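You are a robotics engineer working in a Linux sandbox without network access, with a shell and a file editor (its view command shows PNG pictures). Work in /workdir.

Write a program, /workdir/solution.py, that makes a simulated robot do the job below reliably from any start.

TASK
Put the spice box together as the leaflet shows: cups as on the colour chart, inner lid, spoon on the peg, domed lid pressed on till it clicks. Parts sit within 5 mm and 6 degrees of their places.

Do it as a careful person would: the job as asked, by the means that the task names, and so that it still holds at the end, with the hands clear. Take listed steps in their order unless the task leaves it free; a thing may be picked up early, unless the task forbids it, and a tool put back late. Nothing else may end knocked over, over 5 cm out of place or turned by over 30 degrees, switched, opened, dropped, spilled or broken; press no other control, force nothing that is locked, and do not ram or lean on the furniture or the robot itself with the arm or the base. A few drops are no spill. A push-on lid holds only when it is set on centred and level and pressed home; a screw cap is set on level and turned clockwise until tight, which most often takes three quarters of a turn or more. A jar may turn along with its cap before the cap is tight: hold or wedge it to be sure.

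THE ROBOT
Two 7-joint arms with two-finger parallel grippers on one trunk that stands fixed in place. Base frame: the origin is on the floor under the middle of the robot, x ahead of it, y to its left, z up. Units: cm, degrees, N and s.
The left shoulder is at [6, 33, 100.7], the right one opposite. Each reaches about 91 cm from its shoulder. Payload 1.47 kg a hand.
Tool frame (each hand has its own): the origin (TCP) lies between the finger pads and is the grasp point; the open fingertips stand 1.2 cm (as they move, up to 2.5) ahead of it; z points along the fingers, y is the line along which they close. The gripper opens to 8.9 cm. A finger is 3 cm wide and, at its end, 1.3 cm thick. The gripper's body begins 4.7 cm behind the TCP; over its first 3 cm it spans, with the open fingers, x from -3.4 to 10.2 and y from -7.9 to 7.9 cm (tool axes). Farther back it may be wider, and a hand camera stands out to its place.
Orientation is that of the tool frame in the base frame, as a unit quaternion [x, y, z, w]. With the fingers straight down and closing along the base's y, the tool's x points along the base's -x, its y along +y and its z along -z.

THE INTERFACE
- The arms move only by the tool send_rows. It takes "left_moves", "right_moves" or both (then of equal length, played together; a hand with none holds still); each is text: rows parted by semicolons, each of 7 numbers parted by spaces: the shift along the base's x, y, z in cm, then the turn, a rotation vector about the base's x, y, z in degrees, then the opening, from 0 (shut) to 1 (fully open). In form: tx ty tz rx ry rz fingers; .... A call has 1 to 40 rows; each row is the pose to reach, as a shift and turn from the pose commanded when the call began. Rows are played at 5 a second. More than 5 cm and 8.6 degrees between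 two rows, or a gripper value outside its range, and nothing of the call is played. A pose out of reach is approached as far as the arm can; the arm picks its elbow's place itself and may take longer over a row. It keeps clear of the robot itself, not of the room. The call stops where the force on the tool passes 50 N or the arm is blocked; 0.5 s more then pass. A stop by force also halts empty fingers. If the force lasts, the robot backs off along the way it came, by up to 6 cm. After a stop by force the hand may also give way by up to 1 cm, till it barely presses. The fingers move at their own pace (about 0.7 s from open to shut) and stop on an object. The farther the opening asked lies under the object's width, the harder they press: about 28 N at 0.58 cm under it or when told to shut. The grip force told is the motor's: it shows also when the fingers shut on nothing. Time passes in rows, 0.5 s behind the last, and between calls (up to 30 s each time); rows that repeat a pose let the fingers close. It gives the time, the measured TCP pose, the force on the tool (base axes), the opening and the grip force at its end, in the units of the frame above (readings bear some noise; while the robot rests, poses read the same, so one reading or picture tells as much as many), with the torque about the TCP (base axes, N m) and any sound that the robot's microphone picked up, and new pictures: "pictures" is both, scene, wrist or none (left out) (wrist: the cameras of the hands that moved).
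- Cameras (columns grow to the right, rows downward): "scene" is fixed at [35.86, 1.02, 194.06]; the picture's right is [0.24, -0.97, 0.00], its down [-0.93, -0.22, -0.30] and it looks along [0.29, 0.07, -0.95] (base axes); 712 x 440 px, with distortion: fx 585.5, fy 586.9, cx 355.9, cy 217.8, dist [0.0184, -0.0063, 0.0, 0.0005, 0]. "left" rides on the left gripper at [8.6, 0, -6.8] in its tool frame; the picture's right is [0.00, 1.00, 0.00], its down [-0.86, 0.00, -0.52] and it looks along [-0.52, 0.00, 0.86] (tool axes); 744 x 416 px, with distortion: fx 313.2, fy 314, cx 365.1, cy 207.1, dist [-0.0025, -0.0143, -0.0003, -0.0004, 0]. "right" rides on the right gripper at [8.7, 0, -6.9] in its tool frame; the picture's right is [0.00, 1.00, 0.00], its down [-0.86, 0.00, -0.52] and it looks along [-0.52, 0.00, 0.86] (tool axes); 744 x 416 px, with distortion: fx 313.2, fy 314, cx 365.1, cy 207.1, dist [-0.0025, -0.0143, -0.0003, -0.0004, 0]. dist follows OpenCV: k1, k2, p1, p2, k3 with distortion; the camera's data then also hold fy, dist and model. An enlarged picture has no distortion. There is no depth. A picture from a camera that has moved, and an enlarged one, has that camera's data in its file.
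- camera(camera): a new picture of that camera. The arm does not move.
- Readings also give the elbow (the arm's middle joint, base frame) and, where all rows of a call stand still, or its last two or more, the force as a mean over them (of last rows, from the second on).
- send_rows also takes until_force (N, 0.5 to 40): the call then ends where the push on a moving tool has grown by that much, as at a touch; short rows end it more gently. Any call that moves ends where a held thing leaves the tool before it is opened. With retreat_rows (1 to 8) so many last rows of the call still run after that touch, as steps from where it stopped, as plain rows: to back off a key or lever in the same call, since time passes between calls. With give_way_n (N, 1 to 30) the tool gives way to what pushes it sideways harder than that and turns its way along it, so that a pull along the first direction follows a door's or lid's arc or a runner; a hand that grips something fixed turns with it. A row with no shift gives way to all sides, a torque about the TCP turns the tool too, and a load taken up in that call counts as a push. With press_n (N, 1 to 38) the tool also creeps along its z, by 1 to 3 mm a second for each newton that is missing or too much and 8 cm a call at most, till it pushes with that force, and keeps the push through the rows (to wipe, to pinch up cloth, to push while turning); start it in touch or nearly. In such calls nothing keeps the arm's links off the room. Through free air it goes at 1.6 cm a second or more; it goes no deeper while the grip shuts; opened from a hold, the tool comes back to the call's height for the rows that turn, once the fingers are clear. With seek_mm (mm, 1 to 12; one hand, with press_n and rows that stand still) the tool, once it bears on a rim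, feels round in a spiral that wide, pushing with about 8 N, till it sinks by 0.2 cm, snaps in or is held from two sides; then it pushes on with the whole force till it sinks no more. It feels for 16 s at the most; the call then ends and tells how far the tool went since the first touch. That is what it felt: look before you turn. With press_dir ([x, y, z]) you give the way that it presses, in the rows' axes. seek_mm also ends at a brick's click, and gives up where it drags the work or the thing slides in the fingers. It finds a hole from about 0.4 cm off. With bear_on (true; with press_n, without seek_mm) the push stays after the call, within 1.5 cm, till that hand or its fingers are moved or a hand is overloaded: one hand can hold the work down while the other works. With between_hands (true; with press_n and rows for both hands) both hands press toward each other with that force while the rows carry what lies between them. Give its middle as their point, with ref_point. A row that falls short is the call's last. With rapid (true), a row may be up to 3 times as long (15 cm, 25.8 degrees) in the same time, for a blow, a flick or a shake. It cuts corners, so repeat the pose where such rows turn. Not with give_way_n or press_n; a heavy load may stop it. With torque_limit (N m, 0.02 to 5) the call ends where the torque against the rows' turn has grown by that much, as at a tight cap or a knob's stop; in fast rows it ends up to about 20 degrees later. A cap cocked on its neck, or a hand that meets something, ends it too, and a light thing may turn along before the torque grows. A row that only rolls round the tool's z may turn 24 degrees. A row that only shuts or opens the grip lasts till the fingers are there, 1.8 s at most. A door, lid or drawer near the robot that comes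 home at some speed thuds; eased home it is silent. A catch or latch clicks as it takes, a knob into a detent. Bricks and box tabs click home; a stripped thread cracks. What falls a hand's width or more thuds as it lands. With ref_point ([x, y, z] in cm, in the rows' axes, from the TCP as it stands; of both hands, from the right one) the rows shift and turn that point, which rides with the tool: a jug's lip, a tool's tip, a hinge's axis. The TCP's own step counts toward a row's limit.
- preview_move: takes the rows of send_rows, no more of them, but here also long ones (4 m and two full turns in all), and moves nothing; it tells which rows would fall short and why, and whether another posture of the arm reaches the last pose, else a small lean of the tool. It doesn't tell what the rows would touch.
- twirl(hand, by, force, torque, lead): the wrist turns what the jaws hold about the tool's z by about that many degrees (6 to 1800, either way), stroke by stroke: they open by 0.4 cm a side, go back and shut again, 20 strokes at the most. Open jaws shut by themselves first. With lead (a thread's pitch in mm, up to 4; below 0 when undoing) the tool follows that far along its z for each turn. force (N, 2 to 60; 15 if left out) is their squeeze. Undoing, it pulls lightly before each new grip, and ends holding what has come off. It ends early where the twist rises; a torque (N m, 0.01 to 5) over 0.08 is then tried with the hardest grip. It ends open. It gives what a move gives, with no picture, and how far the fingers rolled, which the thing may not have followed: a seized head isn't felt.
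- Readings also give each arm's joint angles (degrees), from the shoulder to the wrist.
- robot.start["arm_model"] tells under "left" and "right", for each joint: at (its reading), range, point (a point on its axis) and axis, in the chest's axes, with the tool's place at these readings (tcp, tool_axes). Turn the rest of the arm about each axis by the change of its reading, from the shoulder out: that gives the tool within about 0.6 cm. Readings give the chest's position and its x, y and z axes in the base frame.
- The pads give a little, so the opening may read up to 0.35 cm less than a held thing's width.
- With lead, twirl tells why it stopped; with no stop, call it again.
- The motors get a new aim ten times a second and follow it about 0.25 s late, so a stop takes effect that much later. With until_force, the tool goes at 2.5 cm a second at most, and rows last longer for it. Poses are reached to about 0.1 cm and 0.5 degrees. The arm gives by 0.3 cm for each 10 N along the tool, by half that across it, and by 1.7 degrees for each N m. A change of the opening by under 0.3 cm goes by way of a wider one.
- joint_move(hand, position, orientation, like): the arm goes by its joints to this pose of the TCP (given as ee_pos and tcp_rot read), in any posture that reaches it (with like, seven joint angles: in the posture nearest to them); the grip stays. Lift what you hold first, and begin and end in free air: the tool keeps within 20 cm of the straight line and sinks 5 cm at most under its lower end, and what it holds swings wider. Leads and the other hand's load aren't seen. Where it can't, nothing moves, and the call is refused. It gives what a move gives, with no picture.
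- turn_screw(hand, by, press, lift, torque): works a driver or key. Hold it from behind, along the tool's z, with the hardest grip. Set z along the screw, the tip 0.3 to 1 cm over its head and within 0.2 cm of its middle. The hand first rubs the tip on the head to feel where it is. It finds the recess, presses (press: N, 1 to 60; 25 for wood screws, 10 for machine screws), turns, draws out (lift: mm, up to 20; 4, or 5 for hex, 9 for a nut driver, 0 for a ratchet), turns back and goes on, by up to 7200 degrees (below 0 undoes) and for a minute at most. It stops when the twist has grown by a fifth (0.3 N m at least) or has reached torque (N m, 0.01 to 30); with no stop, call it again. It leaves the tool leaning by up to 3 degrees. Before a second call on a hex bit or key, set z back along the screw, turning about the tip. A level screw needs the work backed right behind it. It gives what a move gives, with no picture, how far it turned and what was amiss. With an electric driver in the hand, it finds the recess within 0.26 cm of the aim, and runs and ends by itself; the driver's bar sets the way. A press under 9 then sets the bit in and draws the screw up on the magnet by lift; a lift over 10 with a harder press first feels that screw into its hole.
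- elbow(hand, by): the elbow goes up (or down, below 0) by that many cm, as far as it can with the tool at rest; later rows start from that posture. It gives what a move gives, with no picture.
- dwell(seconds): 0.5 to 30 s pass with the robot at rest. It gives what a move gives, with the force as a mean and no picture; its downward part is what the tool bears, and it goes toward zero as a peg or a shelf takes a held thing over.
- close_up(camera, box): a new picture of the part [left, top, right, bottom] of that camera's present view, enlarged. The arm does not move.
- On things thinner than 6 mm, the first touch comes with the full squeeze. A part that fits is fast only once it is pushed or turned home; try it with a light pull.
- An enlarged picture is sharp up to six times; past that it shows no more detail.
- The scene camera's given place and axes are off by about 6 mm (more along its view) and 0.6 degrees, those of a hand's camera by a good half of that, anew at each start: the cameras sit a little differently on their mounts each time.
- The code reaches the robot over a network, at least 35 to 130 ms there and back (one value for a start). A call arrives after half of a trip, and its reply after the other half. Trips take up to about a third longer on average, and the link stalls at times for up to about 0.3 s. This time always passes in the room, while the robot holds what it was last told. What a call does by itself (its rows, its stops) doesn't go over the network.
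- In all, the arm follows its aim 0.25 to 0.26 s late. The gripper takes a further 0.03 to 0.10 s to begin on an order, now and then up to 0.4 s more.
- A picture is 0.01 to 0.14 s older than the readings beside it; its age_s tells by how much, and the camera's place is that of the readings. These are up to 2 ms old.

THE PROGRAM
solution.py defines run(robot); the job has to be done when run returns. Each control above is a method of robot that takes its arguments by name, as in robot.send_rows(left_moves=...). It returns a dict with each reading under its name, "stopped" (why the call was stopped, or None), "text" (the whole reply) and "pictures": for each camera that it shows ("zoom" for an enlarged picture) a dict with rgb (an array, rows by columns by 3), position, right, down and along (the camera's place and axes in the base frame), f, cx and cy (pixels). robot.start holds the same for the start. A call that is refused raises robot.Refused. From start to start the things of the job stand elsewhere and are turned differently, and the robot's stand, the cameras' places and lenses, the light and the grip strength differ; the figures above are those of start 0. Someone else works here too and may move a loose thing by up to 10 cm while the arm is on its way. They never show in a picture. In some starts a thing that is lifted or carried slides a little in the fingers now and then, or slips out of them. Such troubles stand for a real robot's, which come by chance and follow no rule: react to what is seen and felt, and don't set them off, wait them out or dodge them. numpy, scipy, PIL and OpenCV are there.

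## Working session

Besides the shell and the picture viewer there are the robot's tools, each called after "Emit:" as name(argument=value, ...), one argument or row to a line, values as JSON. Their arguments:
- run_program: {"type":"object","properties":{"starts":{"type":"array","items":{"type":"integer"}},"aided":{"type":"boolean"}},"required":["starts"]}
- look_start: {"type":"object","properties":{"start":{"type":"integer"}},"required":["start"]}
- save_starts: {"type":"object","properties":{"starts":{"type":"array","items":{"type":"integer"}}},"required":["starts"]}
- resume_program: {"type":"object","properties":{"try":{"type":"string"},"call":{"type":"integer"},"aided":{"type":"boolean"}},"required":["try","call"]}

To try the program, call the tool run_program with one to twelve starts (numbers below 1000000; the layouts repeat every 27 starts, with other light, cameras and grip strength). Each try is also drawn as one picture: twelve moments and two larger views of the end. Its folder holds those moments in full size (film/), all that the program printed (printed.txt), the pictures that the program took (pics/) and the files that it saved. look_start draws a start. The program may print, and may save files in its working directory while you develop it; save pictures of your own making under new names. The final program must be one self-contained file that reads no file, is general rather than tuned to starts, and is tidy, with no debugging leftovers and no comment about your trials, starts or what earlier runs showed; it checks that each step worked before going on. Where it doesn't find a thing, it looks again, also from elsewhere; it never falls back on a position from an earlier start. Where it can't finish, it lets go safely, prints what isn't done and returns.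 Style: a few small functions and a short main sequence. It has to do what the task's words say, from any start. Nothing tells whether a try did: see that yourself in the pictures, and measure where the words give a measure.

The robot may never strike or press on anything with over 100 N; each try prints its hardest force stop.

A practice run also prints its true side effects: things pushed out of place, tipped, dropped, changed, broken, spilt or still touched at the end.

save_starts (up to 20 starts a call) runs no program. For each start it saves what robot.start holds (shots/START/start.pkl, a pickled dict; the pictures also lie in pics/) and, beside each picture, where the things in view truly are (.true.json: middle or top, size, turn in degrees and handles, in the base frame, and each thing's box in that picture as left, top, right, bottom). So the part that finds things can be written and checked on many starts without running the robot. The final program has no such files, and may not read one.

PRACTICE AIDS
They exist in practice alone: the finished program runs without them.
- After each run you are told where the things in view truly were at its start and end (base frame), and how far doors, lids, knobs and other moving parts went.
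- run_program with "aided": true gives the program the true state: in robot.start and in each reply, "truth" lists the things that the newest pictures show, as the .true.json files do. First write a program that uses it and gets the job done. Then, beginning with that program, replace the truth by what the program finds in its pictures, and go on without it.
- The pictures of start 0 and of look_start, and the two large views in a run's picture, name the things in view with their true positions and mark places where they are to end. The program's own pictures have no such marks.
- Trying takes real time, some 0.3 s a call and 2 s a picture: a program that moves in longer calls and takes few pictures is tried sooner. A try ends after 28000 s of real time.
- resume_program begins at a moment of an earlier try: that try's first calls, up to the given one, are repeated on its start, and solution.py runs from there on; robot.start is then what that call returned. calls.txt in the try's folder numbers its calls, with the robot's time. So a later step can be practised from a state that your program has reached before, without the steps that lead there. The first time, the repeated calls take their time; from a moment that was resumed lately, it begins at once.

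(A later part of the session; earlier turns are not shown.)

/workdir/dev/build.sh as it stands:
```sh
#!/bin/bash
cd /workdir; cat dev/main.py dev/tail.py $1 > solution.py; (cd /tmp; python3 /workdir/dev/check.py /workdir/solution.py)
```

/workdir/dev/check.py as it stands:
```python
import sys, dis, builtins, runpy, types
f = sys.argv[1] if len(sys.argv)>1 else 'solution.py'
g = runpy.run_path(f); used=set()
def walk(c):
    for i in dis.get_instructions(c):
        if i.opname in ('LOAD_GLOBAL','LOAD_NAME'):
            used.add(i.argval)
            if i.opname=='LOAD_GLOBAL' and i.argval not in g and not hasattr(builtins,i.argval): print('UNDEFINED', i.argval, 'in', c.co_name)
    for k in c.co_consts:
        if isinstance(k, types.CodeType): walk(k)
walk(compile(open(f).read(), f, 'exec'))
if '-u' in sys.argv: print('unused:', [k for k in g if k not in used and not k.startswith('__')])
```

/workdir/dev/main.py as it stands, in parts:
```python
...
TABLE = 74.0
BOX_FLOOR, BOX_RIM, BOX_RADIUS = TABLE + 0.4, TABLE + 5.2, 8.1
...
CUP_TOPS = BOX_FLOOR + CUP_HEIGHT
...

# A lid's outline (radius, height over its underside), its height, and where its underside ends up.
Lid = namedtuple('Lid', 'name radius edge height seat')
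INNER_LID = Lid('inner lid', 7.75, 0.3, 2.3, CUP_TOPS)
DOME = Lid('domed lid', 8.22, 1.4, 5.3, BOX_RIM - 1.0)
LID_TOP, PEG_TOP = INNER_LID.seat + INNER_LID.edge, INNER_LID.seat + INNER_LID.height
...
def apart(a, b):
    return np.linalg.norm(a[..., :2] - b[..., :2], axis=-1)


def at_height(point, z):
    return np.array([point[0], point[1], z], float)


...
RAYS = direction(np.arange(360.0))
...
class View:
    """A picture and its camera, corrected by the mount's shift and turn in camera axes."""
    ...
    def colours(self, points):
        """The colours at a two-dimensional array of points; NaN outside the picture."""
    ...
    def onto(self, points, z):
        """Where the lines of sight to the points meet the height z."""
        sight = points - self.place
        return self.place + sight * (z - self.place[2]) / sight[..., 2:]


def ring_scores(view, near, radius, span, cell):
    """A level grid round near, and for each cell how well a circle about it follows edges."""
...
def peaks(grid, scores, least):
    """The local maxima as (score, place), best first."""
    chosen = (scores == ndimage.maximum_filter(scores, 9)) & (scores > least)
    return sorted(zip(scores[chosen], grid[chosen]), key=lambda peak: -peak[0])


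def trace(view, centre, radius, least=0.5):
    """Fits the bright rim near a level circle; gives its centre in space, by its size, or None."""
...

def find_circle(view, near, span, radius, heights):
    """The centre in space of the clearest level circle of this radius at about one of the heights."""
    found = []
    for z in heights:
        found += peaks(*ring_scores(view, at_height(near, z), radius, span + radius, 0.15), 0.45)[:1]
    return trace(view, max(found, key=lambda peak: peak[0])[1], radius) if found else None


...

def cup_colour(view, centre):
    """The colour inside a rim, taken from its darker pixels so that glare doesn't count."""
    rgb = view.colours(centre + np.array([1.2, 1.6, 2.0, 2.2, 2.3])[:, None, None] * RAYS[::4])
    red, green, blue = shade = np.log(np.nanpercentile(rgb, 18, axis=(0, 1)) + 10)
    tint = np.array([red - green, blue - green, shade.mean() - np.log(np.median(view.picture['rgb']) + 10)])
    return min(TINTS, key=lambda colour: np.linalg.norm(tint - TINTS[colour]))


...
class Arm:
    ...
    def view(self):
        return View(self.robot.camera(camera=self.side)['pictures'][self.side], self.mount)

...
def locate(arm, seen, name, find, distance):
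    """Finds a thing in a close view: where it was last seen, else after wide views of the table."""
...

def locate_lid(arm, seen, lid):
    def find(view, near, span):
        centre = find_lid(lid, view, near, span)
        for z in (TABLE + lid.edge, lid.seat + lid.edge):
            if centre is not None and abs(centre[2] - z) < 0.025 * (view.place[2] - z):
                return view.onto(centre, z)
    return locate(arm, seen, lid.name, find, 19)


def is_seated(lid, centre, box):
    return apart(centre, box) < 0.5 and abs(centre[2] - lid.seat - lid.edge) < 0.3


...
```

View /workdir/pics/m1.png

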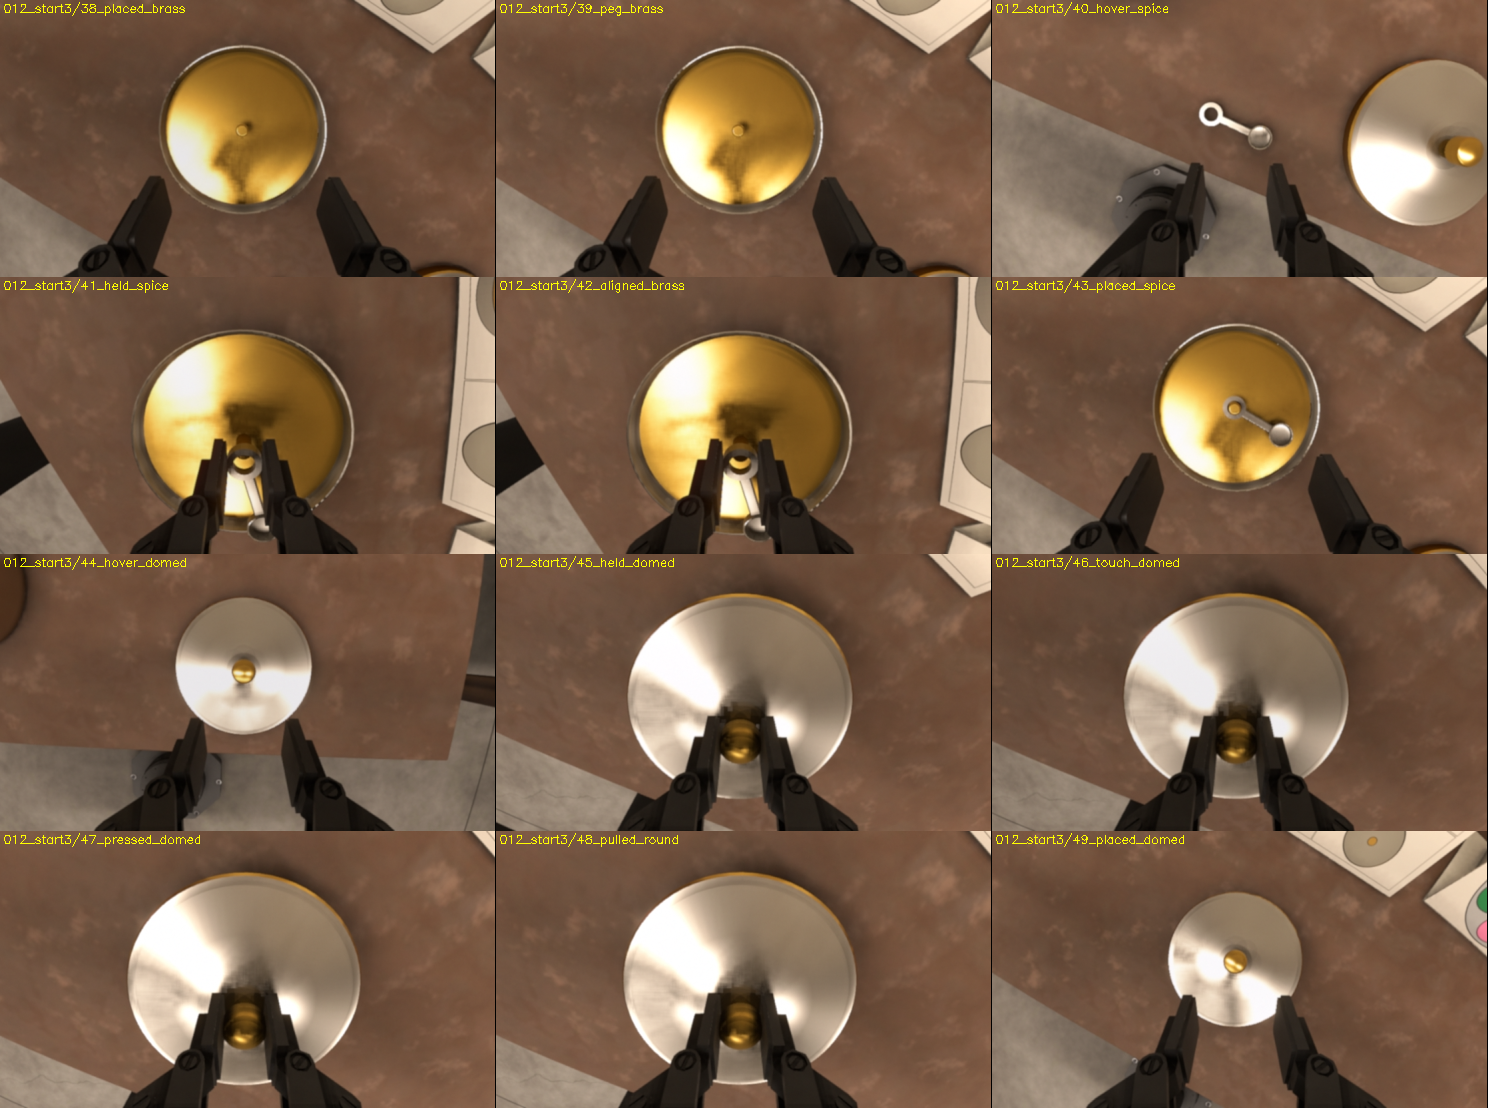

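```bash
cd /workdir; python3 - <<'E'
s=open('dev/main.py').read()
s=s.replace('''# A lid's outline (radius, height over its underside), its height, and where its underside ends up.
Lid = namedtuple('Lid', 'name radius edge height seat')
INNER_LID = Lid('inner lid', 7.75, 0.3, 2.3, CUP_TOPS)
DOME = Lid('domed lid', 8.22, 1.4, 5.3, BOX_RIM - 1.0)''','''# A lid's outline (radius, height over its underside), its height, and where its underside ends up.
Lid = namedtuple('Lid', 'name brass radius edge height seat')
INNER_LID = Lid('inner lid', True, 7.75, 0.3, 2.3, CUP_TOPS)
DOME = Lid('domed lid', False, 8.22, 1.4, 5.3, BOX_RIM - 1.0)''')
a=s.index('def find_circle(view'); b=s.index('def cup_colour(')
s=s[:a]+'''def find_circles(view, near, span, radius, heights):
    """The centres in space of the level circles of this radius at about the heights, clearest first."""
    found = [peak for z in heights
             for peak in peaks(*ring_scores(view, at_height(near, z), radius, span + radius, 0.15), 0.45)[:2]]
    centres = (trace(view, guess, radius) for _, guess in sorted(found, key=lambda peak: -peak[0]))
    return (centre for centre in centres if centre is not None)


def find_box(view, near, span):
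    return next(find_circles(view, near, span, BOX_RADIUS, BOX_RIM + np.array([-0.7, 0, 0.7])), None)


def is_brass(view, centre):
    rgb = view.colours(centre + np.arange(2.5, 6)[:, None, None] * RAYS[::4])
    _, green, blue = np.nanpercentile(rgb, 30, axis=(0, 1)) + 10
    return blue < 0.6 * green


def find_lid(lid, view, near, span):
    """The centre of the lid's outline, on the table or on the box."""
    heights = TABLE + lid.edge, lid.seat + lid.edge
    for centre in find_circles(view, near, span, lid.radius, heights):
        for z in heights:
            if abs(centre[2] - z) < 0.025 * (view.place[2] - z) and is_brass(view, centre) == lid.brass:
                return view.onto(centre, z)
    return None


'''+s[b:]
a=s.index('def locate_lid(arm'); b=s.index('def is_seated(')
s=s[:a]+'''def locate_lid(arm, seen, lid):
    return locate(arm, seen, lid.name, lambda view, near, span: find_lid(lid, view, near, span), 19)


'''+s[b:]
open('dev/main.py','w').write(s)
E
cat > dev/t8.py <<'E'
import sys,time,os,glob,pickle; sys.path.insert(0,'dev')
from main import *
np.set_printoptions(precision=2,suppress=True,linewidth=200)
load=lambda f: pickle.load(open(f,'rb'))
M=load('dev/mounts.pkl'); R={'brass':[],'domed':[]}
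for run in sorted(glob.glob('runs/01[567]_*')):
    def get(name,side,cal=True):
        p=load(f'{run}/{name}.pkl'); return View(p,M[run,side]*cal),{t['name'].split()[0]:t for t in p['reading']['truth']}
    for lid,k in ((INNER_LID,'brass'),(DOME,'domed')):
        for name in ('sur_right0','hov_'+k):
            v,T=get(name,'right'); C=np.array(T[k]['centre']); c=find_lid(lid,v,np.array([68,-18,74]) if 'sur' in name else C,30 if 'sur' in name else 13)
            if c is None or apart(c,C)>0.6: print(run,name,k,c,C)
            rgb = v.colours(at_height(C,74+lid.edge) + np.arange(2.5, 6)[:, None, None] * RAYS[::4])
            _, g, b = np.nanpercentile(rgb, 30, axis=(0, 1)) + 10; R[k].append(b/g)
for k in R: print(k,np.sort(R[k]))
E
time python3 dev/t8.py; dev/build.sh
```

```text
runs/015_start101 sur_right0 domed [70.54  5.42 79.6 ] [ 60.  -31.6  76.6]
runs/015_start103 sur_right0 domed [66.16  6.21 79.6 ] [ 59.5 -30.7  76.6]
runs/016_start108 sur_right0 domed [68.53  4.26 79.6 ] [ 60.8 -31.7  76.6]
runs/016_start111 sur_right0 domed [70.    4.03 79.6 ] [ 60.8 -31.3  76.6]
runs/016_start112 sur_right0 domed [70.29  3.09 79.6 ] [ 67.2 -34.5  76.6]
runs/016_start116 sur_right0 domed [68.    5.06 79.6 ] [ 59.5 -33.1  76.6]
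runs/016_start117 sur_right0 domed [72.4   5.99 79.6 ] [ 61.4 -29.   76.6]
runs/017_start119 sur_right0 domed [69.53  4.22 79.6 ] [ 61.1 -32.9  76.6]
brass [0.35 0.37 0.37 0.37 0.37 0.38 0.38 0.39 0.39 0.39 0.39 0.39 0.39 0.39 0.39 0.39 0.4  0.4  0.4  0.4  0.4  0.4  0.4  0.4  0.4  0.4  0.4  0.4  0.41 0.41 0.41 0.41 0.41 0.42 0.42 0.42 0.42 0.42 0.42
 0.42 0.42 0.42 0.42 0.42 0.42 0.43 0.43 0.43 0.43 0.44 0.44 0.45 0.45 0.45]
domed [0.79 0.8  0.8  0.81 0.81 0.82 0.82 0.83 0.83 0.83 0.83 0.83 0.83 0.83 0.84 0.84 0.84 0.84 0.85 0.85 0.85 0.86 0.86 0.86 0.86 0.86 0.86 0.87 0.87 0.87 0.87 0.87 0.88 0.88 0.88 0.88 0.88 0.88 0.89
 0.89 0.9  0.9  0.9  0.91 0.91 0.91 0.91 0.91 0.92 0.93 0.93 0.93 0.94 0.96]
real	0m29.070s
user	0m26.598s
sys	0m3.254s
```

Emit:
run_program(
  starts=[200,201,202,203],
  aided=true,
)

```text
start 200: the program ran to its end; ended at 504 s after 305 calls; force stops 0; side effects: none; picture: runs/020_start200/film.png
truly, at the start (base frame, cm): round spice box middle [69.5, 4.5, 76.6], turned -104.0 degrees; yellow spice cup middle [68.6, 19.9, 75.7], turned -97.0 degrees; red spice cup middle [66.3, 28.0, 75.7], turned -87.0 degrees; white spice cup middle [56.4, 30.0, 75.7], turned -115.0 degrees; green spice cup middle [57.1, 20.0, 75.7], turned -89.0 degrees; pink spice cup middle [74.4, 37.5, 75.7], turned -72.0 degrees; blue spice cup middle [63.0, 42.7, 75.7], turned -68.0 degrees; black spice cup middle [76.6, 29.1, 75.7], turned -76.0 degrees; brass inner lid middle [78.6, -15.1, 75.1], turned -92.0 degrees; spice spoon middle [56.2, -14.2, 74.5], turned -117.0 degrees; domed lid middle [61.1, -32.9, 76.6], turned -94.0 degrees
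truly, at the end (base frame, cm): round spice box middle [70.2, 4.7, 76.6], turned -104.0 degrees; yellow spice cup middle [70.5, 4.8, 76.1], turned -107.0 degrees; red spice cup middle [75.6, 4.5, 76.1], turned -106.0 degrees; white spice cup middle [73.0, 9.3, 76.1], turned -133.0 degrees; green spice cup middle [67.6, 9.3, 76.1], turned -99.0 degrees; pink spice cup middle [64.9, 4.8, 76.1], turned -162.0 degrees; blue spice cup middle [67.4, 0.1, 76.1], turned -106.0 degrees; black spice cup middle [73.0, 0.1, 76.1], turned -35.0 degrees; brass inner lid middle [70.2, 4.7, 78.9], turned -75.0 degrees; spice spoon middle [70.2, 2.1, 78.6], turned -90.0 degrees; domed lid middle [70.2, 4.7, 80.8], turned -69.0 degrees; colour chart middle [100.0, -28.3, 82.9], turned -88.0 degrees
set_spoon: the box has moved
set_spoon: the box has moved
set_dome: stopped in row 11 (right hand): the held thing left the tool; the commanded pose is now the measured one
The spice box is put together.

start 201: the program ran to its end; ended at 493 s after 300 calls; force stops 0; side effects: none; picture: runs/020_start201/film.png
truly, at the start (base frame, cm): round spice box middle [66.3, 7.1, 76.6], turned -80.0 degrees; yellow spice cup middle [66.9, 21.5, 75.7], turned -92.0 degrees; red spice cup middle [68.9, 29.1, 75.7], turned -83.0 degrees; white spice cup middle [58.0, 30.0, 75.7], turned -116.0 degrees; green spice cup middle [59.2, 21.3, 75.7], turned -83.0 degrees; pink spice cup middle [70.9, 38.6, 75.7], turned -104.0 degrees; blue spice cup middle [58.9, 38.5, 75.7], turned -105.0 degrees; black spice cup middle [80.0, 28.8, 75.7], turned -80.0 degrees; brass inner lid middle [80.3, -13.9, 75.1], turned -93.0 degrees; spice spoon middle [58.0, -11.1, 74.5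], turned -96.0 degrees; domed lid middle [60.4, -27.0, 76.6], turned -91.0 degrees
truly, at the end (base frame, cm): round spice box middle [66.6, 7.2, 76.6], turned -80.0 degrees; yellow spice cup middle [66.8, 7.2, 76.1], turned -107.0 degrees; red spice cup middle [72.1, 7.1, 76.1], turned -99.0 degrees; white spice cup middle [69.3, 11.9, 76.1], turned -128.0 degrees; green spice cup middle [64.2, 11.9, 76.1], turned -89.0 degrees; pink spice cup middle [61.3, 6.9, 76.1], turned 163.0 degrees; blue spice cup middle [64.0, 2.5, 76.1], turned -142.0 degrees; black spice cup middle [69.5, 2.7, 76.1], turned -63.0 degrees; brass inner lid middle [66.7, 7.2, 78.9], turned -73.0 degrees; spice spoon middle [66.7, 4.4, 78.6], turned -91.0 degrees; domed lid middle [66.6, 7.2, 80.8], turned -64.0 degrees; colour chart middle [90.2, -37.6, 82.9], turned -93.0 degrees
set_spoon: something is in the way of the fingers
set_dome: the box has moved
The spice box is put together.

start 202: the program ran to its end; ended at 468 s after 291 calls; force stops 0; side effects: none; picture: runs/020_start202/film.png
truly, at the start (base frame, cm): round spice box middle [65.0, 2.9, 76.6], turned -97.0 degrees; yellow spice cup middle [67.2, 17.6, 75.7], turned -68.0 degrees; red spice cup middle [68.8, 29.6, 75.7], turned -67.0 degrees; white spice cup middle [57.8, 30.2, 75.7], turned -81.0 degrees; green spice cup middle [55.6, 19.1, 75.7], turned -115.0 degrees; pink spice cup middle [71.4, 41.8, 75.7], turned -73.0 degrees; blue spice cup middle [59.9, 42.3, 75.7], turned -85.0 degrees; black spice cup middle [83.2, 17.2, 75.7], turned -122.0 degrees; brass inner lid middle [80.9, -17.0, 75.1], turned -83.0 degrees; spice spoon middle [52.7, -13.0, 74.5], turned -90.0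 degrees; domed lid middle [61.3, -28.3, 76.6], turned -88.0 degrees
truly, at the end (base frame, cm): round spice box middle [65.1, 2.8, 76.6], turned -97.0 degrees; yellow spice cup middle [65.4, 3.0, 76.1], turned -85.0 degrees; red spice cup middle [70.5, 2.7, 76.1], turned -100.0 degrees; white spice cup middle [68.0, 7.4, 76.1], turned -92.0 degrees; green spice cup middle [62.5, 7.3, 76.1], turned -122.0 degrees; pink spice cup middle [59.7, 2.8, 76.1], turned -173.0 degrees; blue spice cup middle [62.6, -1.8, 76.1], turned -110.0 degrees; black spice cup middle [67.7, -1.9, 76.1], turned 163.0 degrees; brass inner lid middle [65.3, 2.8, 78.9], turned -64.0 degrees; spice spoon middle [65.3, 0.0, 78.6], turned -90.0 degrees; domed lid middle [65.1, 2.8, 80.8], turned -62.0 degrees
set_cups: the grip missed
set_dome: the box has moved
The spice box is put together.

start 203: the program ran to its end; ended at 415 s after 263 calls; force stops 0; side effects: none; picture: runs/020_start203/film.png
truly, at the start (base frame, cm): round spice box middle [69.3, 3.8, 76.6], turned -95.0 degrees; yellow spice cup middle [69.0, 18.2, 75.7], turned -99.0 degrees; red spice cup middle [67.6, 29.6, 75.7], turned -67.0 degrees; white spice cup middle [54.8, 29.7, 75.7], turned -60.0 degrees; green spice cup middle [56.7, 19.4, 75.7], turned -83.0 degrees; pink spice cup middle [68.3, 38.4, 75.7], turned -95.0 degrees; blue spice cup middle [60.0, 42.6, 75.7], turned -119.0 degrees; black spice cup middle [87.1, 15.5, 75.7], turned -109.0 degrees; brass inner lid middle [81.6, -20.4, 75.1], turned -106.0 degrees; spice spoon middle [57.1, -12.1, 74.5], turned -62.0 degrees; domed lid middle [60.4, -28.6, 76.6], turned -91.0 degrees
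truly, at the end (base frame, cm): round spice box middle [69.8, 3.8, 76.6], turned -93.0 degrees; yellow spice cup middle [69.9, 3.9, 76.1], turned -118.0 degrees; red spice cup middle [75.2, 3.9, 76.1], turned -88.0 degrees; white spice cup middle [72.5, 8.4, 76.1], turned -80.0 degrees; green spice cup middle [67.2, 8.4, 76.1], turned -86.0 degrees; pink spice cup middle [64.4, 3.8, 76.1], turned 171.0 degrees; blue spice cup middle [67.2, -0.8, 76.1], turned -155.0 degrees; black spice cup middle [72.5, -0.8, 76.1], turned -165.0 degrees; brass inner lid middle [81.6, -20.4, 75.1], turned -106.0 degrees; spice spoon middle [57.1, -12.1, 74.5], turned -62.0 degrees; domed lid middle [60.4, -28.6, 76.6], turned -91.0 degrees
set_cups: the part slipped out
set_cups: the part slipped out
set_cups: the cup sits askew in the fingers
set_cups: the part slipped out
Stopped: the part slipped out. Not done: the cups, the inner lid, the spoon, the domed lid
```

```bash
cd /workdir; cut -c1-190 runs/020_start200/log.txt
```

```text
  6  13.9 located box [69.84  5.1  79.2 ] err [0.34 0.6 ]
 18  29.2 mount [ 0.34  0.44 -0.54  0.32 -0.    0.26] 0.04 6
 21  36.6 located box [69.92  4.44 79.2 ] err [ 0.42 -0.06]
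 33  52.2 mount [ 0.28  0.26  0.08  0.08  0.48 -0.13] 0.06 6
 35  53.5 located box [69.62  4.49 79.2 ] err [ 0.12 -0.01]
 36  53.5 in box
 40  59.6 located green cup [57.19 19.99 77.4 ] err [ 0.09 -0.01]
 40  59.6 plan [ 56.65  17.85  78.1  -14.26   0.  ] [ 66.12   7.11  78.5  -21.37   0.  ]
 44  67.8 picked [-0.01 -0.01 -0.1  -0.1  -0.45] w 0.82 f 22.5
 47  72.2 check_box [-0.03 -0.01] dz -0.02
 47  72.2 held [-0.03 -0.04] 0.08 true [ 0.03 -0.07  0.07] 1
 50  78.6 lowered [-0.04  0.    0.11  0.05 -0.25]
 52  81.1   touch 2 [ 0.02 -0.03  0.19] F [0.1, 0.0, 0.6] [0.01, 0.03, 0.02]
 56  86.3 located box [69.61  4.47 79.2 ] err [ 0.11 -0.03]
 57  86.3 in box green [ 0.12 -0.11]
 59  90.2 located white cup [56.51 29.89 77.4 ] err [ 0.11 -0.11]
 59  90.2 plan [56.38 27.7  78.1  -3.52  0.  ] [ 71.57   7.08  78.5  -19.78   0.  ]
 63  98.1 picked [-0.01  0.02  0.01 -0.03  0.11] w 0.89 f 23.5
 66 103.3 check_box [0.01 0.06] dz 0.05
 66 103.3 held [ 0.01 -0.06] 0.06 true [-0.   -0.03  0.07] 0
 69 109.9 lowered [-0.06 -0.01  0.02  0.2  -0.04]
 71 112.3   touch 2 [ 0.05 -0.03  0.33] F [0.3, 0.6, 1.1] [-0.01, 0.01, -0.01]
 75 117.6 located box [69.62  4.47 79.2 ] err [ 0.12 -0.03]
 76 117.6 in box green [ 0.12 -0.1 ] white [ 0.09 -0.06]
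 78 120.9 located red cup [66.32 27.92 77.4 ] err [ 0.02 -0.08]
 78 120.9 plan [65.89 25.8  78.3  -4.81  9.  ] [ 73.97   2.58  78.7  -22.45   9.  ]
 82 129.0 picked [-0.08 -0.02 -0.07 -0.04  0.06] w 0.94 f 22.9
 85 134.4 check_box [-0.09  0.04] dz 0.02
 85 134.4 held [-0.14 -0.04] 0.44 true [ 0.04 -0.05  0.14] 1
 88 139.1   touch 2.5 [-0.02 -0.02  3.9 ] F [-0.5, -0.5, 0.0] [-0.01, 0.01, -0.03]
 92 144.0   touch 2.5 [ 0.08 -0.04  4.37] F [0.8, -0.3, 0.6] [0.0, 0.0, 0.0]
 96 151.4 lowered [-0.19  0.09  0.09  0.01 -0.11]
 98 153.9   touch 2 [ 0.03 -0.08  0.22] F [0.2, 0.4, 1.2] [-0.04, 0.03, 0.0]
102 158.8 located box [69.84  4.44 79.2 ] err [ 0.04 -0.06]
103 158.8 in box red [-0.03 -0.12] green [ 0.09 -0.14] white [ 0.05 -0.06]
105 162.2 located black cup [76.71 29.01 77.4 ] err [ 0.11 -0.09]
105 162.2 plan [76.58 31.17 78.3  -3.23  9.  ] [71.15  1.42 78.7  33.46  9.  ]
109 170.5 picked [ 0.07 -0.   -0.01  0.01 -0.17] w 0.93 f 22.7
112 176.5 check_box [ 0.02 -0.08] dz 0.04
112 176.5 held [-0.03 -0.13] 0.19 true [ 0.05 -0.    0.07] 1
115 183.0 lowered [ 0.06  0.03  0.02 -0.01 -0.11]
117 185.3   touch 2 [-0.    0.    0.28] F [0.6, 0.4, 0.2] [-0.01, -0.01, -0.01]
121 191.7 located box [69.87  4.45 79.2 ] err [ 0.07 -0.05]
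122 191.7 in box red [-0.04 -0.12] black [0.06 0.11] green [ 0.08 -0.14] white [ 0.05 -0.06]
124 196.2 located blue cup [63.1  42.63 77.4 ] err [ 0.1  -0.07]
124 196.2 plan [62.73 44.8  78.1   9.57  0.  ] [ 68.22   1.71  78.5  -28.51   0.  ]
128 204.6 picked [-0.   -0.09 -0.   -0.05  0.02] w 0.86 f 22.8
131 211.8 check_box [-0.05 -0.04] dz 0.06
131 211.8 held [ 0.19 -0.04] -0.08 true [ 0.1   0.01 -0.11] 0
134 218.3 lowered [ 0.06 -0.   -0.    0.27 -0.22]
136 220.8   touch 2 [0.02 0.04 0.4 ] F [1.4, 0.7, -0.4] [0.06, -0.04, 0.03]
140 226.0 located box [69.88  4.46 79.2 ] err [ 0.08 -0.04]
141 226.0 in box red [-0.03 -0.12] blue [-0.09  0.08] black [0.07 0.11] green [ 0.07 -0.14] white [ 0.05 -0.06]
143 230.1 located pink cup [74.45 37.35 77.4 ] err [ 0.05 -0.15]
143 230.1 plan [74.31 39.55 78.1   3.64  0.  ] [ 66.68   4.61  78.5  -86.01   0.  ]
147 238.8 picked [-0.06  0.01  0.01  0.38  0.22] w 0.85 f 23.0
150 245.2 check_box [-0.05 -0.04] dz 0.02
150 245.2 held [ 0.11 -0.07] 0.06 true [ 0.09 -0.04  0.01] 0
153 251.8 lowered [ 0.03 -0.02 -0.05 -0.01 -0.08]
155 254.2   touch 2 [0.05 0.04 0.3 ] F [0.6, -0.1, 0.7] [-0.02, -0.02, 0.0]
159 260.8 located box [69.85  4.45 79.2 ] err [ 0.05 -0.05]
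160 260.8 in box red [-0.01 -0.13] blue [-0.06  0.07] black [0.09 0.1 ] pink [0.12 0.01] green [ 0.1  -0.15] white [ 0.07 -0.08]
162 263.7 located yellow cup [68.72 19.82 77.4 ] err [ 0.12 -0.08]
162 263.7 plan [ 69.17  21.98  78.9  -11.86   0.  ] [ 70.75   6.45  79.3  -24.09   0.  ]
166 271.9 picked [ 0.04  0.01 -0.05  0.04 -0.02] w 0.83 f 22.8
169 276.2 check_box [-0.03  0.01] dz 0.02
169 276.2 held [-0.04  0.  ] 0.23 true [-0.01  0.05  0.03] 0
172 282.0 lowered [-0.02 -0.03 -0.01  0.08  0.38]
176 287.1 located box [69.86  4.43 79.2 ] err [ 0.06 -0.07]
177 287.1 in box yellow [0.32 0.13] red [ 0.01 -0.12] blue [-0.09  0.08] black [0.07 0.09] pink [0.11 0.02] green [ 0.08 -0.14] white [ 0.05 -0.05]
180 294.8 located box [69.71  4.49 79.2 ] err [-0.09 -0.01]
184 301.0 located inner lid [ 78.51 -15.07  74.3 ] err [-0.09  0.03]
184 301.0 plan [ 78.27 -15.13  77.2   13.89   9.  ] [69.5   4.37 81.   30.48  9.  ]
188 310.1 picked [ 0.09 -0.02  0.02 -0.17  0.12] w 1.17 f 23.2
191 313.7 check_box [ 0.03 -0.01] dz -0.0
196 321.8   touch 2.5 [-0.    0.    0.35] F [-0.4, 0.1, 1.3] [0.07, -0.01, -0.03]
196 321.8 lowered [-0.    0.    0.35 -0.1   0.1 ]
200 326.4 located box [69.99  4.19 79.2 ] err [ 0.19 -0.31]
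202 327.9 located inner lid [69.66  4.48 78.1 ] err [-0.14 -0.02]
204 329.1 located box [70.08  4.41 79.2 ] err [ 0.28 -0.09]
206 330.6 located inner lid [69.69  4.49 78.1 ] err [-0.11 -0.01]
210 337.8 located spoon [  57.38  -11.74   74.9  -116.57] err [-0.05  0.06]
210 337.8 plan [ 57.06 -12.04  76.94  43.43  12.  ] [69.54  4.07 81.04 70.   12.  ]
214 348.1 picked [-0.02  0.02  0.07  0.33 -0.02] w 2.29 f 23.3
217 353.1 check_box [-0.34  0.11] dz 0.01
217 353.1 TROUBLE check_box the box has moved
220 362.7   touch 3 [-0.01 -0.05  0.36] F [1.2, 0.4, 0.1] [0.05, 0.02, 0.0]
225 369.3 located box [69.96  4.19 79.2 ] err [ 0.16 -0.31]
227 370.7 located inner lid [69.68  4.49 78.1 ] err [-0.12 -0.01]
229 373.4 located spoon [  57.34  -11.78   74.9  -114.93] err [-0.   -0.03]
229 373.4 plan [ 57.03 -12.09  76.94  45.07  12.  ] [69.53  4.07 81.04 70.   12.  ]
233 383.6 picked [ 0.01 -0.02 -0.04 -0.08 -0.04] w 2.29 f 23.0
236 388.6 check_box [-0.23  0.32] dz 0.02
236 388.6 TROUBLE check_box the box has moved
239 398.3   touch 3 [-0.03  0.1   0.25] F [-0.3, -0.4, 0.4] [0.01, 0.03, 0.0]
244 404.9 located box [69.99  4.17 79.2 ] err [ 0.19 -0.33]
246 406.2 located inner lid [69.66  4.48 78.1 ] err [-0.14 -0.02]
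248 408.9 located spoon [  57.32  -11.66   74.9  -115.24] err [-0.02 -0.01]
248 408.9 plan [ 57.   -11.97  76.94  44.76  12.  ] [69.51  4.06 81.04 70.   12.  ]
252 419.1 picked [-0.04 -0.06  0.    0.29 -0.36] w 2.28 f 23.4
255 424.1 check_box [-0.11  0.04] dz -0.45
258 429.4   touch 2.5 [0.08 0.   0.1 ] F [-0.1, 0.6, 0.5] [-0.04, -0.02, -0.01]
258 429.4 lowered [ 0.08  0.    0.1   0.34 -0.15]
262 434.6 located box [70.06  4.39 79.2 ] err [ 0.26 -0.11]
264 436.0 located inner lid [69.66  4.49 78.1 ] err [-0.04 -0.11]
266 437.2 located spoon [ 69.7    4.58  79.   -90.  ] err [-0.1  -0.02]
268 439.9 located box [70.1   4.41 79.2 ] err [ 0.3  -0.09]
272 446.4 located domed lid [ 61.08 -32.9   75.4 ] err [-0.02  0.  ]
272 446.4 plan [ 60.78 -32.9   79.96   0.1   12.  ] [69.84  4.26 84.16 30.27 12.  ]
276 453.8 picked [ 0.08  0.01 -0.02  0.02 -0.18] w 2.57 f 23.0
278 458.5 STOP stopped in row 11 (right hand): the held thing left the tool; the commanded pose is now the measured one
278 458.5 TROUBLE carry stopped in row 11 (right hand): the held thing left the tool; the commanded pose is now th
283 465.1 located box [70.07  4.46 79.2 ] err [ 0.27 -0.04]
287 470.8 located domed lid [ 65.02 -25.78  75.4 ] err [-0.08  0.02]
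287 470.8 plan [ 64.73 -25.81  79.96   6.98  12.  ] [69.82  4.31 84.16 30.31 12.  ]
291 478.8 picked [-0.04  0.06 -0.08  0.06 -0.16] w 2.55 f 23.2
294 483.8 check_box [-0.31  0.01] dz -0.0
299 493.3 HEARD snap
304 499.3 located domed lid [70.12  4.64 79.6 ] err [-0.08 -0.06]
305 503.5 end
```

```bash
cd /workdir; cut -c1-170 runs/020_start203/log.txt | grep -v 'located box\|plan'
```

```text
 18  29.3 mount [0.14 0.28 0.08 0.12 0.1  0.05] 0.05 6
 33  51.7 mount [-0.01  0.25 -0.99  0.07  0.07  0.01] 0.05 6
 36  52.9 in box
 40  58.9 located green cup [56.62 19.52 77.4 ] err [-0.08  0.12]
 44  67.1 picked [-0.03  0.04 -0.07 -0.02  0.13] w 0.83 f 28.3
 47  71.4 check_box [-0.02 -0.  ] dz -0.01
 47  71.4 held [-0.19  0.11] 0.15 true [ 0.01 -0.05  0.07] 0
 50  77.8 lowered [ 0.   -0.07  0.02 -0.32  0.25]
 52  80.2   touch 2 [ 0.06 -0.    0.21] F [-1.0, -0.6, -0.2] [-0.03, -0.03, 0.01]
 57  85.4 in box green [ 0.23 -0.04]
 59  89.1 located white cup [54.76 29.8  77.4 ] err [-0.04  0.1 ]
 63  96.7 picked [-0.    0.02  0.06  0.08  0.12] w 0.85 f 27.6
 66 102.0 check_box [-0.01  0.  ] dz 0.06
 66 102.0 held [ 0.16 -0.16] -0.3 true [-0.03 -0.06 -0.36] 0
 69 108.2 lowered [-0.04 -0.04  0.02  0.25  0.3 ]
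 71 110.5   touch 2 [ 0.01 -0.01  0.61] F [-1.4, -1.2, 1.0] [-0.05, -0.01, -0.02]
 76 115.5 in box green [-0.04 -0.07] white [-0.32  0.12]
 78 118.8 located red cup [67.47 29.76 77.4 ] err [-0.13  0.16]
 82 126.6 picked [-0.01 -0.01 -0.06  0.05 -0.16] w 0.93 f 28.1
 85 132.1 check_box [0.03 0.01] dz 0.06
 85 132.1 held [-0.23  0.19] 0.35 true [0.07 0.03 0.14] 2
 88 138.5 lowered [ 0.03 -0.01 -0.03 -0.18  0.33]
 90 140.9   touch 2 [-0.02  0.11  0.4 ] F [-0.1, -0.3, 0.0] [-0.02, -0.04, 0.01]
 95 145.5 in box red [-0.23 -0.05] green [-0.13 -0.1 ] white [-0.4   0.15]
 97 147.4 located white cup [71.93  8.83 77.8 ] err [-0.07  0.03]
101 155.5 picked [-0.03 -0.11 -0.   -0.02 -0.19] w 0.85 f 27.8
104 158.4 check_box [-0.02  0.08] dz 0.04
104 158.4 held [-0.15  0.12] 0.01 true [-0.08 -0.08  0.02] 1
107 164.7 lowered [ 0.04 -0.03  0.07 -0.04  0.2 ]
109 166.9   touch 2 [-0.02 -0.05  0.31] F [-0.2, 1.2, -0.2] [0.03, 0.04, 0.03]
114 172.0 in box red [-0.23 -0.06] green [-0.41 -0.29] white [ 0.03 -0.07]
116 173.8 located green cup [66.55  8.44 77.8 ] err [-0.05  0.14]
120 181.7 picked [ 0.05  0.06  0.07 -0.07  0.36] w 0.87 f 27.9
123 184.3 check_box [-0.1   0.09] dz 0.0
123 184.3 held [-0.13  0.08] 0.13 true [-0.   -0.01 -0.06] 1
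126 190.6 lowered [-0.07 -0.06 -0.06  0.04 -0.11]
128 192.8   touch 2 [ 0.04 -0.02  0.35] F [0.4, 0.6, -0.1] [-0.01, 0.02, 0.03]
133 197.7 in box red [-0.17 -0.08] green [ 0.23 -0.15] white [ 0.07 -0.2 ]
135 200.7 located black cup [87.07 15.65 77.4 ] err [-0.03  0.15]
139 208.4 picked [ 0.01 -0.02  0.06  0.26 -0.4 ] w 1.09 f 28.1
140 210.7 STOP stopped in row 6 (left hand): the held thing left the tool; the commanded pose is now the measured one
140 210.7 TROUBLE carry the part slipped out
146 216.7 in box red [-0.19 -0.07] green [ 0.2  -0.12] white [ 0.07 -0.1 ]
148 219.7 located black cup [87.61 14.68 77.4 ] err [0.01 0.08]
152 227.2 picked [-0.07  0.07  0.03 -0.29  0.59] w 1.08 f 28.0
153 228.9 TROUBLE carry the part slipped out
159 235.2 in box red [-0.17 -0.05] green [ 0.23 -0.1 ] white [ 0.1  -0.09]
161 238.4 located black cup [88.54 12.4  77.4 ] err [-0.06  0.1 ]
165 246.0 picked [ 0.06 -0.07  0.29  0.24  0.6 ] w 0.84 f 27.0
168 251.1 check_box [ 0.   -0.01] dz 0.13
168 251.1 held [-0.05  0.12] -0.77 true [ 0.42  0.81 -0.4 ] 12
171 259.9   touch 3 [0.06 0.04 1.19] F [-0.3, -0.4, 0.4] [0.01, -0.02, 0.02]
177 266.1 in box red [-0.18 -0.08] green [ 0.22 -0.13] white [ 0.08 -0.11]
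179 269.1 located black cup [87.99 13.23 77.4 ] err [-0.01  0.13]
183 276.6 picked [ 0.05  0.04 -0.09  0.04 -0.32] w 1.13 f 27.7
186 281.9 check_box [-0.02 -0.03] dz 0.08
186 281.9 held [-0.09  0.18] 0.41 true [-0.   -0.01  0.18] 2
189 288.4 lowered [-0.13  0.05 -0.07  0.04 -0.13]
191 290.9   touch 2 [ 0.08 -0.04  0.22] F [-0.4, 0.3, 0.3] [0.02, 0.01, -0.01]
196 297.1 in box red [-0.19 -0.01] black [-0.06  0.1 ] green [ 0.15 -0.16] white [ 0.01 -0.1 ]
198 301.7 located blue cup [59.96 42.72 77.4 ] err [-0.04  0.12]
202 309.6 picked [-0.02  0.06  0.1  -0.11 -0.35] w 0.89 f 27.3
203 311.4 TROUBLE carry the part slipped out
209 319.0 in box red [-0.18 -0.01] black [-0.06  0.1 ] green [ 0.17 -0.15] white [ 0.02 -0.14]
211 323.6 located blue cup [60.82 43.34 77.4 ] err [-0.08  0.14]
215 331.6 picked [-0.09 -0.02 -0.05 -0.01  0.09] w 0.85 f 27.7
218 339.0 check_box [-0.11 -0.02] dz 0.1
218 339.0 held [-0.19  0.14] 0.17 true [ 0.03 -0.02  0.06] 0
221 345.3 lowered [ 0.04  0.06 -0.   -0.09 -0.23]
223 348.0   touch 2 [-0.02  0.02  0.26] F [-0.1, 0.2, 1.6] [0.02, -0.04, -0.01]
228 353.0 in box red [-0.2  -0.02] blue [0.12 0.03] black [-0.07  0.1 ] green [ 0.14 -0.15] white [ 0.01 -0.08]
230 357.2 located pink cup [68.24 38.49 77.4 ] err [-0.06  0.09]
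234 365.6 picked [-0.03  0.06  0.01  0.11 -0.13] w 0.8 f 27.9
237 372.0 check_box [-0.03  0.03] dz 0.06
237 372.0 held [0.01 0.2 ] 0.03 true [ 0.07  0.02 -0.03] 0
240 378.2 lowered [ 0.08  0.   -0.09  0.27  0.08]
242 380.5   touch 2 [0.01 0.   0.32] F [-0.8, 0.6, 0.6] [0.03, -0.01, 0.0]
247 387.0 in box red [-0.16 -0.03] black [-0.03  0.09] blue [0.17 0.02] pink [ 0.07 -0.1 ] green [ 0.19 -0.16] white [ 0.05 -0.15]
249 389.6 located yellow cup [68.95 18.37 77.4 ] err [-0.05  0.17]
253 397.5 picked [-0.1  -0.   -0.04 -0.36  0.34] w 0.87 f 27.9
256 401.8 check_box [-0.02  0.02] dz 0.0
256 401.8 held [-0.14  0.23] 0.28 true [0.   0.08 0.08] 1
259 407.4 lowered [ 0.08 -0.11  0.09  0.27  0.05]
263 414.8 end
```

```bash
cd /workdir; for s in 201 202; do echo == $s; cut -c1-150 runs/020_start$s/log.txt | grep -v 'plan\|in box\|lowered\|touch 2 ' | grep -v 'located .* cup' | awk '$1<175 && /located box|check_box|picked/ {next} {print}'; done; ls runs/020_start203/film
```

```text
== 201
 18  29.3 mount [-0.4   0.19 -0.64  0.24 -0.03 -0.05] 0.05 6
 33  52.1 mount [-0.09 -0.15  0.12  0.16  0.06  0.22] 0.05 6
 47  72.0 held [-0.27  0.19] 0.14 true [-0.01 -0.06  0.09] 0
 72 111.5 held [-0.04  0.13] -0.03 true [ 0.01 -0.06 -0.09] 0
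 91 142.0 held [-0.2   0.22] 0.12 true [-0.06 -0.05  0.04] 1
110 173.9 held [-0.2   0.09] 0.24 true [0.   0.02 0.08] 1
129 208.1 held [-0.13  0.25] 0.08 true [0.05 0.06 0.04] 0
148 241.2 held [ 0.1  -0.25] -0.42 true [ 0.06  0.01 -0.47] 0
151 247.9   touch 2.5 [ 0.15 -0.01  0.19] F [-0.4, -0.2, 0.4] [-0.05, -0.02, 0.01]
152 249.3   touch 3 [ 0.06 -0.    0.21] F [0.2, 0.1, 0.4] [-0.02, 0.03, 0.01]
167 272.8 held [-0.03  0.37] 0.16 true [0.1  0.05 0.12] 0
176 288.4 located box [66.39  7.21 79.2 ] err [-0.01  0.11]
183 299.3 picked [-0.04  0.02 -0.04 -0.24 -0.35] w 0.83 f 27.9
186 303.7 check_box [-0.07  0.05] dz 0.04
186 303.7 held [-0.17  0.25] 0.12 true [0.01 0.08 0.08] 0
193 314.2 located box [66.38  7.23 79.2 ] err [-0.02  0.13]
197 322.1 located box [66.52  7.03 79.2 ] err [ 0.12 -0.07]
201 328.4 located inner lid [ 80.31 -13.91  74.3 ] err [ 0.01 -0.01]
205 336.9 picked [ 0.03 -0.02 -0.07  0.02 -0.25] w 1.15 f 27.8
208 340.9 check_box [0.02 0.01] dz 0.05
213 349.1   touch 2.5 [0.03 0.01 0.24] F [0.1, 0.6, 0.1] [0.03, -0.02, -0.03]
217 353.6 located box [66.76  6.71 79.2 ] err [ 0.36 -0.39]
219 355.0 located inner lid [66.61  7.01 78.1 ] err [0.11 0.01]
221 356.2 located box [66.52  7.03 79.2 ] err [ 0.12 -0.07]
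223 357.6 located inner lid [66.58  7.02 78.1 ] err [0.08 0.02]
227 365.2 located spoon [ 58.41  -8.34  74.9  -95.93] err [0.13 0.07]
230 375.1   touch 3 [ 0.02 -0.04  0.65] F [0.1, 0.7, 1.7] [0.0, 0.05, -0.01]
230 375.1 TROUBLE pick something is in the way of the fingers
235 381.5 located box [66.52  7.04 79.2 ] err [ 0.12 -0.06]
237 382.9 located inner lid [66.61  7.03 78.1 ] err [0.11 0.03]
241 388.0 located spoon [ 56.62  -2.27  74.9  -97.4 ] err [0.04 0.06]
245 399.1 picked [ 0.02  0.01 -0.04  0.04 -0.14] w 2.29 f 27.9
248 403.4 check_box [0.03 0.04] dz 0.02
255 413.5 located box [66.49  7.08 79.2 ] err [ 0.09 -0.02]
257 414.9 located inner lid [66.61  7.03 78.1 ] err [0.11 0.03]
259 416.1 located spoon [ 66.65   7.01  79.   -90.  ] err [0.1  0.01]
261 418.8 located box [66.72  6.69 79.2 ] err [ 0.32 -0.41]
265 425.6 located domed lid [ 60.51 -27.03  75.4 ] err [ 0.11 -0.03]
269 433.4 picked [-0.04 -0.04 -0.02 -0.06  0.09] w 2.55 f 28.2
272 438.8 check_box [-0.24  0.42] dz -0.03
272 438.8 TROUBLE check_box the box has moved
275 449.3   touch 3 [-0.06  0.03  0.27] F [-0.1, -0.1, -2.2] [-0.02, -0.01, -0.01]
280 456.5 located box [66.5   7.04 79.2 ] err [ 0.1  -0.06]
282 460.2 located domed lid [ 60.53 -27.01  75.4 ] err [ 0.13 -0.01]
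286 468.0 picked [-0.05  0.02 -0.03  0.15 -0.13] w 2.55 f 27.7
289 473.4 check_box [-0.01  0.04] dz -0.06
294 482.4 HEARD snap
299 489.1 located domed lid [66.7   7.15 79.6 ] err [ 0.1  -0.05]
300 493.4 end
== 202
 18  29.3 mount [-0.27 -0.18 -0.12  0.04 -0.21 -0.54] 0.05 6
 33  51.7 mount [-0.05 -0.07  0.64  0.15  0.02 -0.16] 0.03 6
 47  71.2 held [-0.23  0.03] 0.09 true [-0.02 -0.02 -0.01] 0
 66 101.9 held [-0.32  0.12] 0.14 true [-0.02  0.01  0.1 ] 0
 85 132.9 held [-0.18  0.04] 0.03 true [ 0.01 -0.04 -0.01] 0
104 163.3 held [-0.11  0.18] 0.3 true [ 0.06 -0.    0.09] 2
120 190.7 TROUBLE pick the grip missed
137 219.7 held [-0.29  0.11] 0.15 true [ 0.03 -0.02  0.07] 0
148 237.9   off [-0.01 -0.15 -0.2   0.01  0.13] goal [67.6  41.33 85.96  7.7  29.81] q [-12.5, 22.8, 4.5, 119.5, -5.8, 7.9, 4.3]
156 253.4 held [-0.07  0.2 ] 0.09 true [0.04 0.05 0.04] 0
159 258.0   touch 2.5 [-0.02  0.14  3.25] F [0.5, 0.0, -0.6] [-0.03, -0.01, 0.0]
163 263.7   touch 2.5 [-0.03 -0.12  3.08] F [-0.3, 1.3, 0.3] [0.0, -0.02, 0.04]
180 290.8 picked [-0.03 -0.05 -0.01  0.13  0.13] w 0.83 f 27.6
183 295.2 check_box [-0.04  0.04] dz 0.03
183 295.2 held [-0.21  0.19] 0.19 true [-0.03  0.1   0.04] 0
186 299.7   touch 2.5 [ 0.14 -0.08  2.06] F [-0.6, -0.5, -0.1] [-0.02, 0.01, -0.01]
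190 305.5   touch 2.5 [-0.06  0.02  2.04] F [0.3, 0.0, -1.6] [0.03, -0.04, 0.01]
198 316.8 located box [64.91  2.84 79.2 ] err [-0.09  0.04]
202 324.2 located box [65.05  2.8  79.2 ] err [ 0.05 -0.  ]
206 330.3 located inner lid [ 80.92 -16.95  74.3 ] err [0.02 0.05]
210 338.6 picked [-0.08 -0.01  0.08  0.08  0.01] w 1.19 f 27.7
213 342.7 check_box [ 0.02 -0.  ] dz 0.03
218 350.4   touch 2.5 [0.14 0.02 0.36] F [1.0, -0.6, -0.1] [-0.01, 0.0, -0.01]
222 354.6 located box [65.04  2.84 79.2 ] err [0.04 0.04]
224 356.0 located inner lid [65.24  2.84 78.1 ] err [-0.06  0.04]
226 357.2 located box [65.04  2.82 79.2 ] err [0.04 0.02]
228 358.5 located inner lid [65.25  2.84 78.1 ] err [-0.05  0.04]
232 365.8 located spoon [ 52.74 -10.27  74.9  -90.  ] err [0.04 0.03]
236 377.2 picked [ 0.08  0.06  0.05 -0.2   0.16] w 2.28 f 27.9
239 382.0 check_box [ 0.04 -0.02] dz 0.04
242 387.0   touch 2.5 [-0.02 -0.03  0.11] F [0.6, -0.9, 0.1] [-0.04, 0.03, -0.02]
246 392.2 located box [65.06  2.81 79.2 ] err [0.06 0.01]
248 393.6 located inner lid [65.2   2.86 78.1 ] err [0.   0.06]
250 394.8 located spoon [ 65.23   2.76  79.   -90.  ] err [0.03 0.06]
252 397.4 located box [65.2   2.45 79.2 ] err [ 0.2  -0.35]
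256 403.3 located domed lid [ 61.36 -28.31  75.4 ] err [ 0.06 -0.01]
260 411.0 picked [ 0.03  0.06  0.04  0.09 -0.34] w 2.61 f 28.3
263 415.9 check_box [-0.19  0.4 ] dz -0.09
263 415.9 TROUBLE check_box the box has moved
266 425.4   touch 3 [0.01 0.02 0.35] F [0.7, 1.0, -2.1] [0.0, 0.0, -0.01]
271 432.3 located box [65.05  2.8  79.2 ] err [0.05 0.  ]
273 435.7 located domed lid [ 61.33 -28.29  75.4 ] err [0.03 0.01]
277 443.6 picked [-0.11  0.05  0.08  0.18 -0.46] w 2.64 f 27.5
280 448.6 check_box [-0.02  0.03] dz -0.11
285 457.5 HEARD snap
290 464.4 located domed lid [65.09  2.84 79.6 ] err [-0.01  0.04]
291 468.2 end
00_0s.png
01_26s.png
02_47s.png
03_71s.png
04_96s.png
05_123s.png
06_147s.png
07_183s.png
08_229s.png
09_284s.png
10_339s.png
11_415s.png
```

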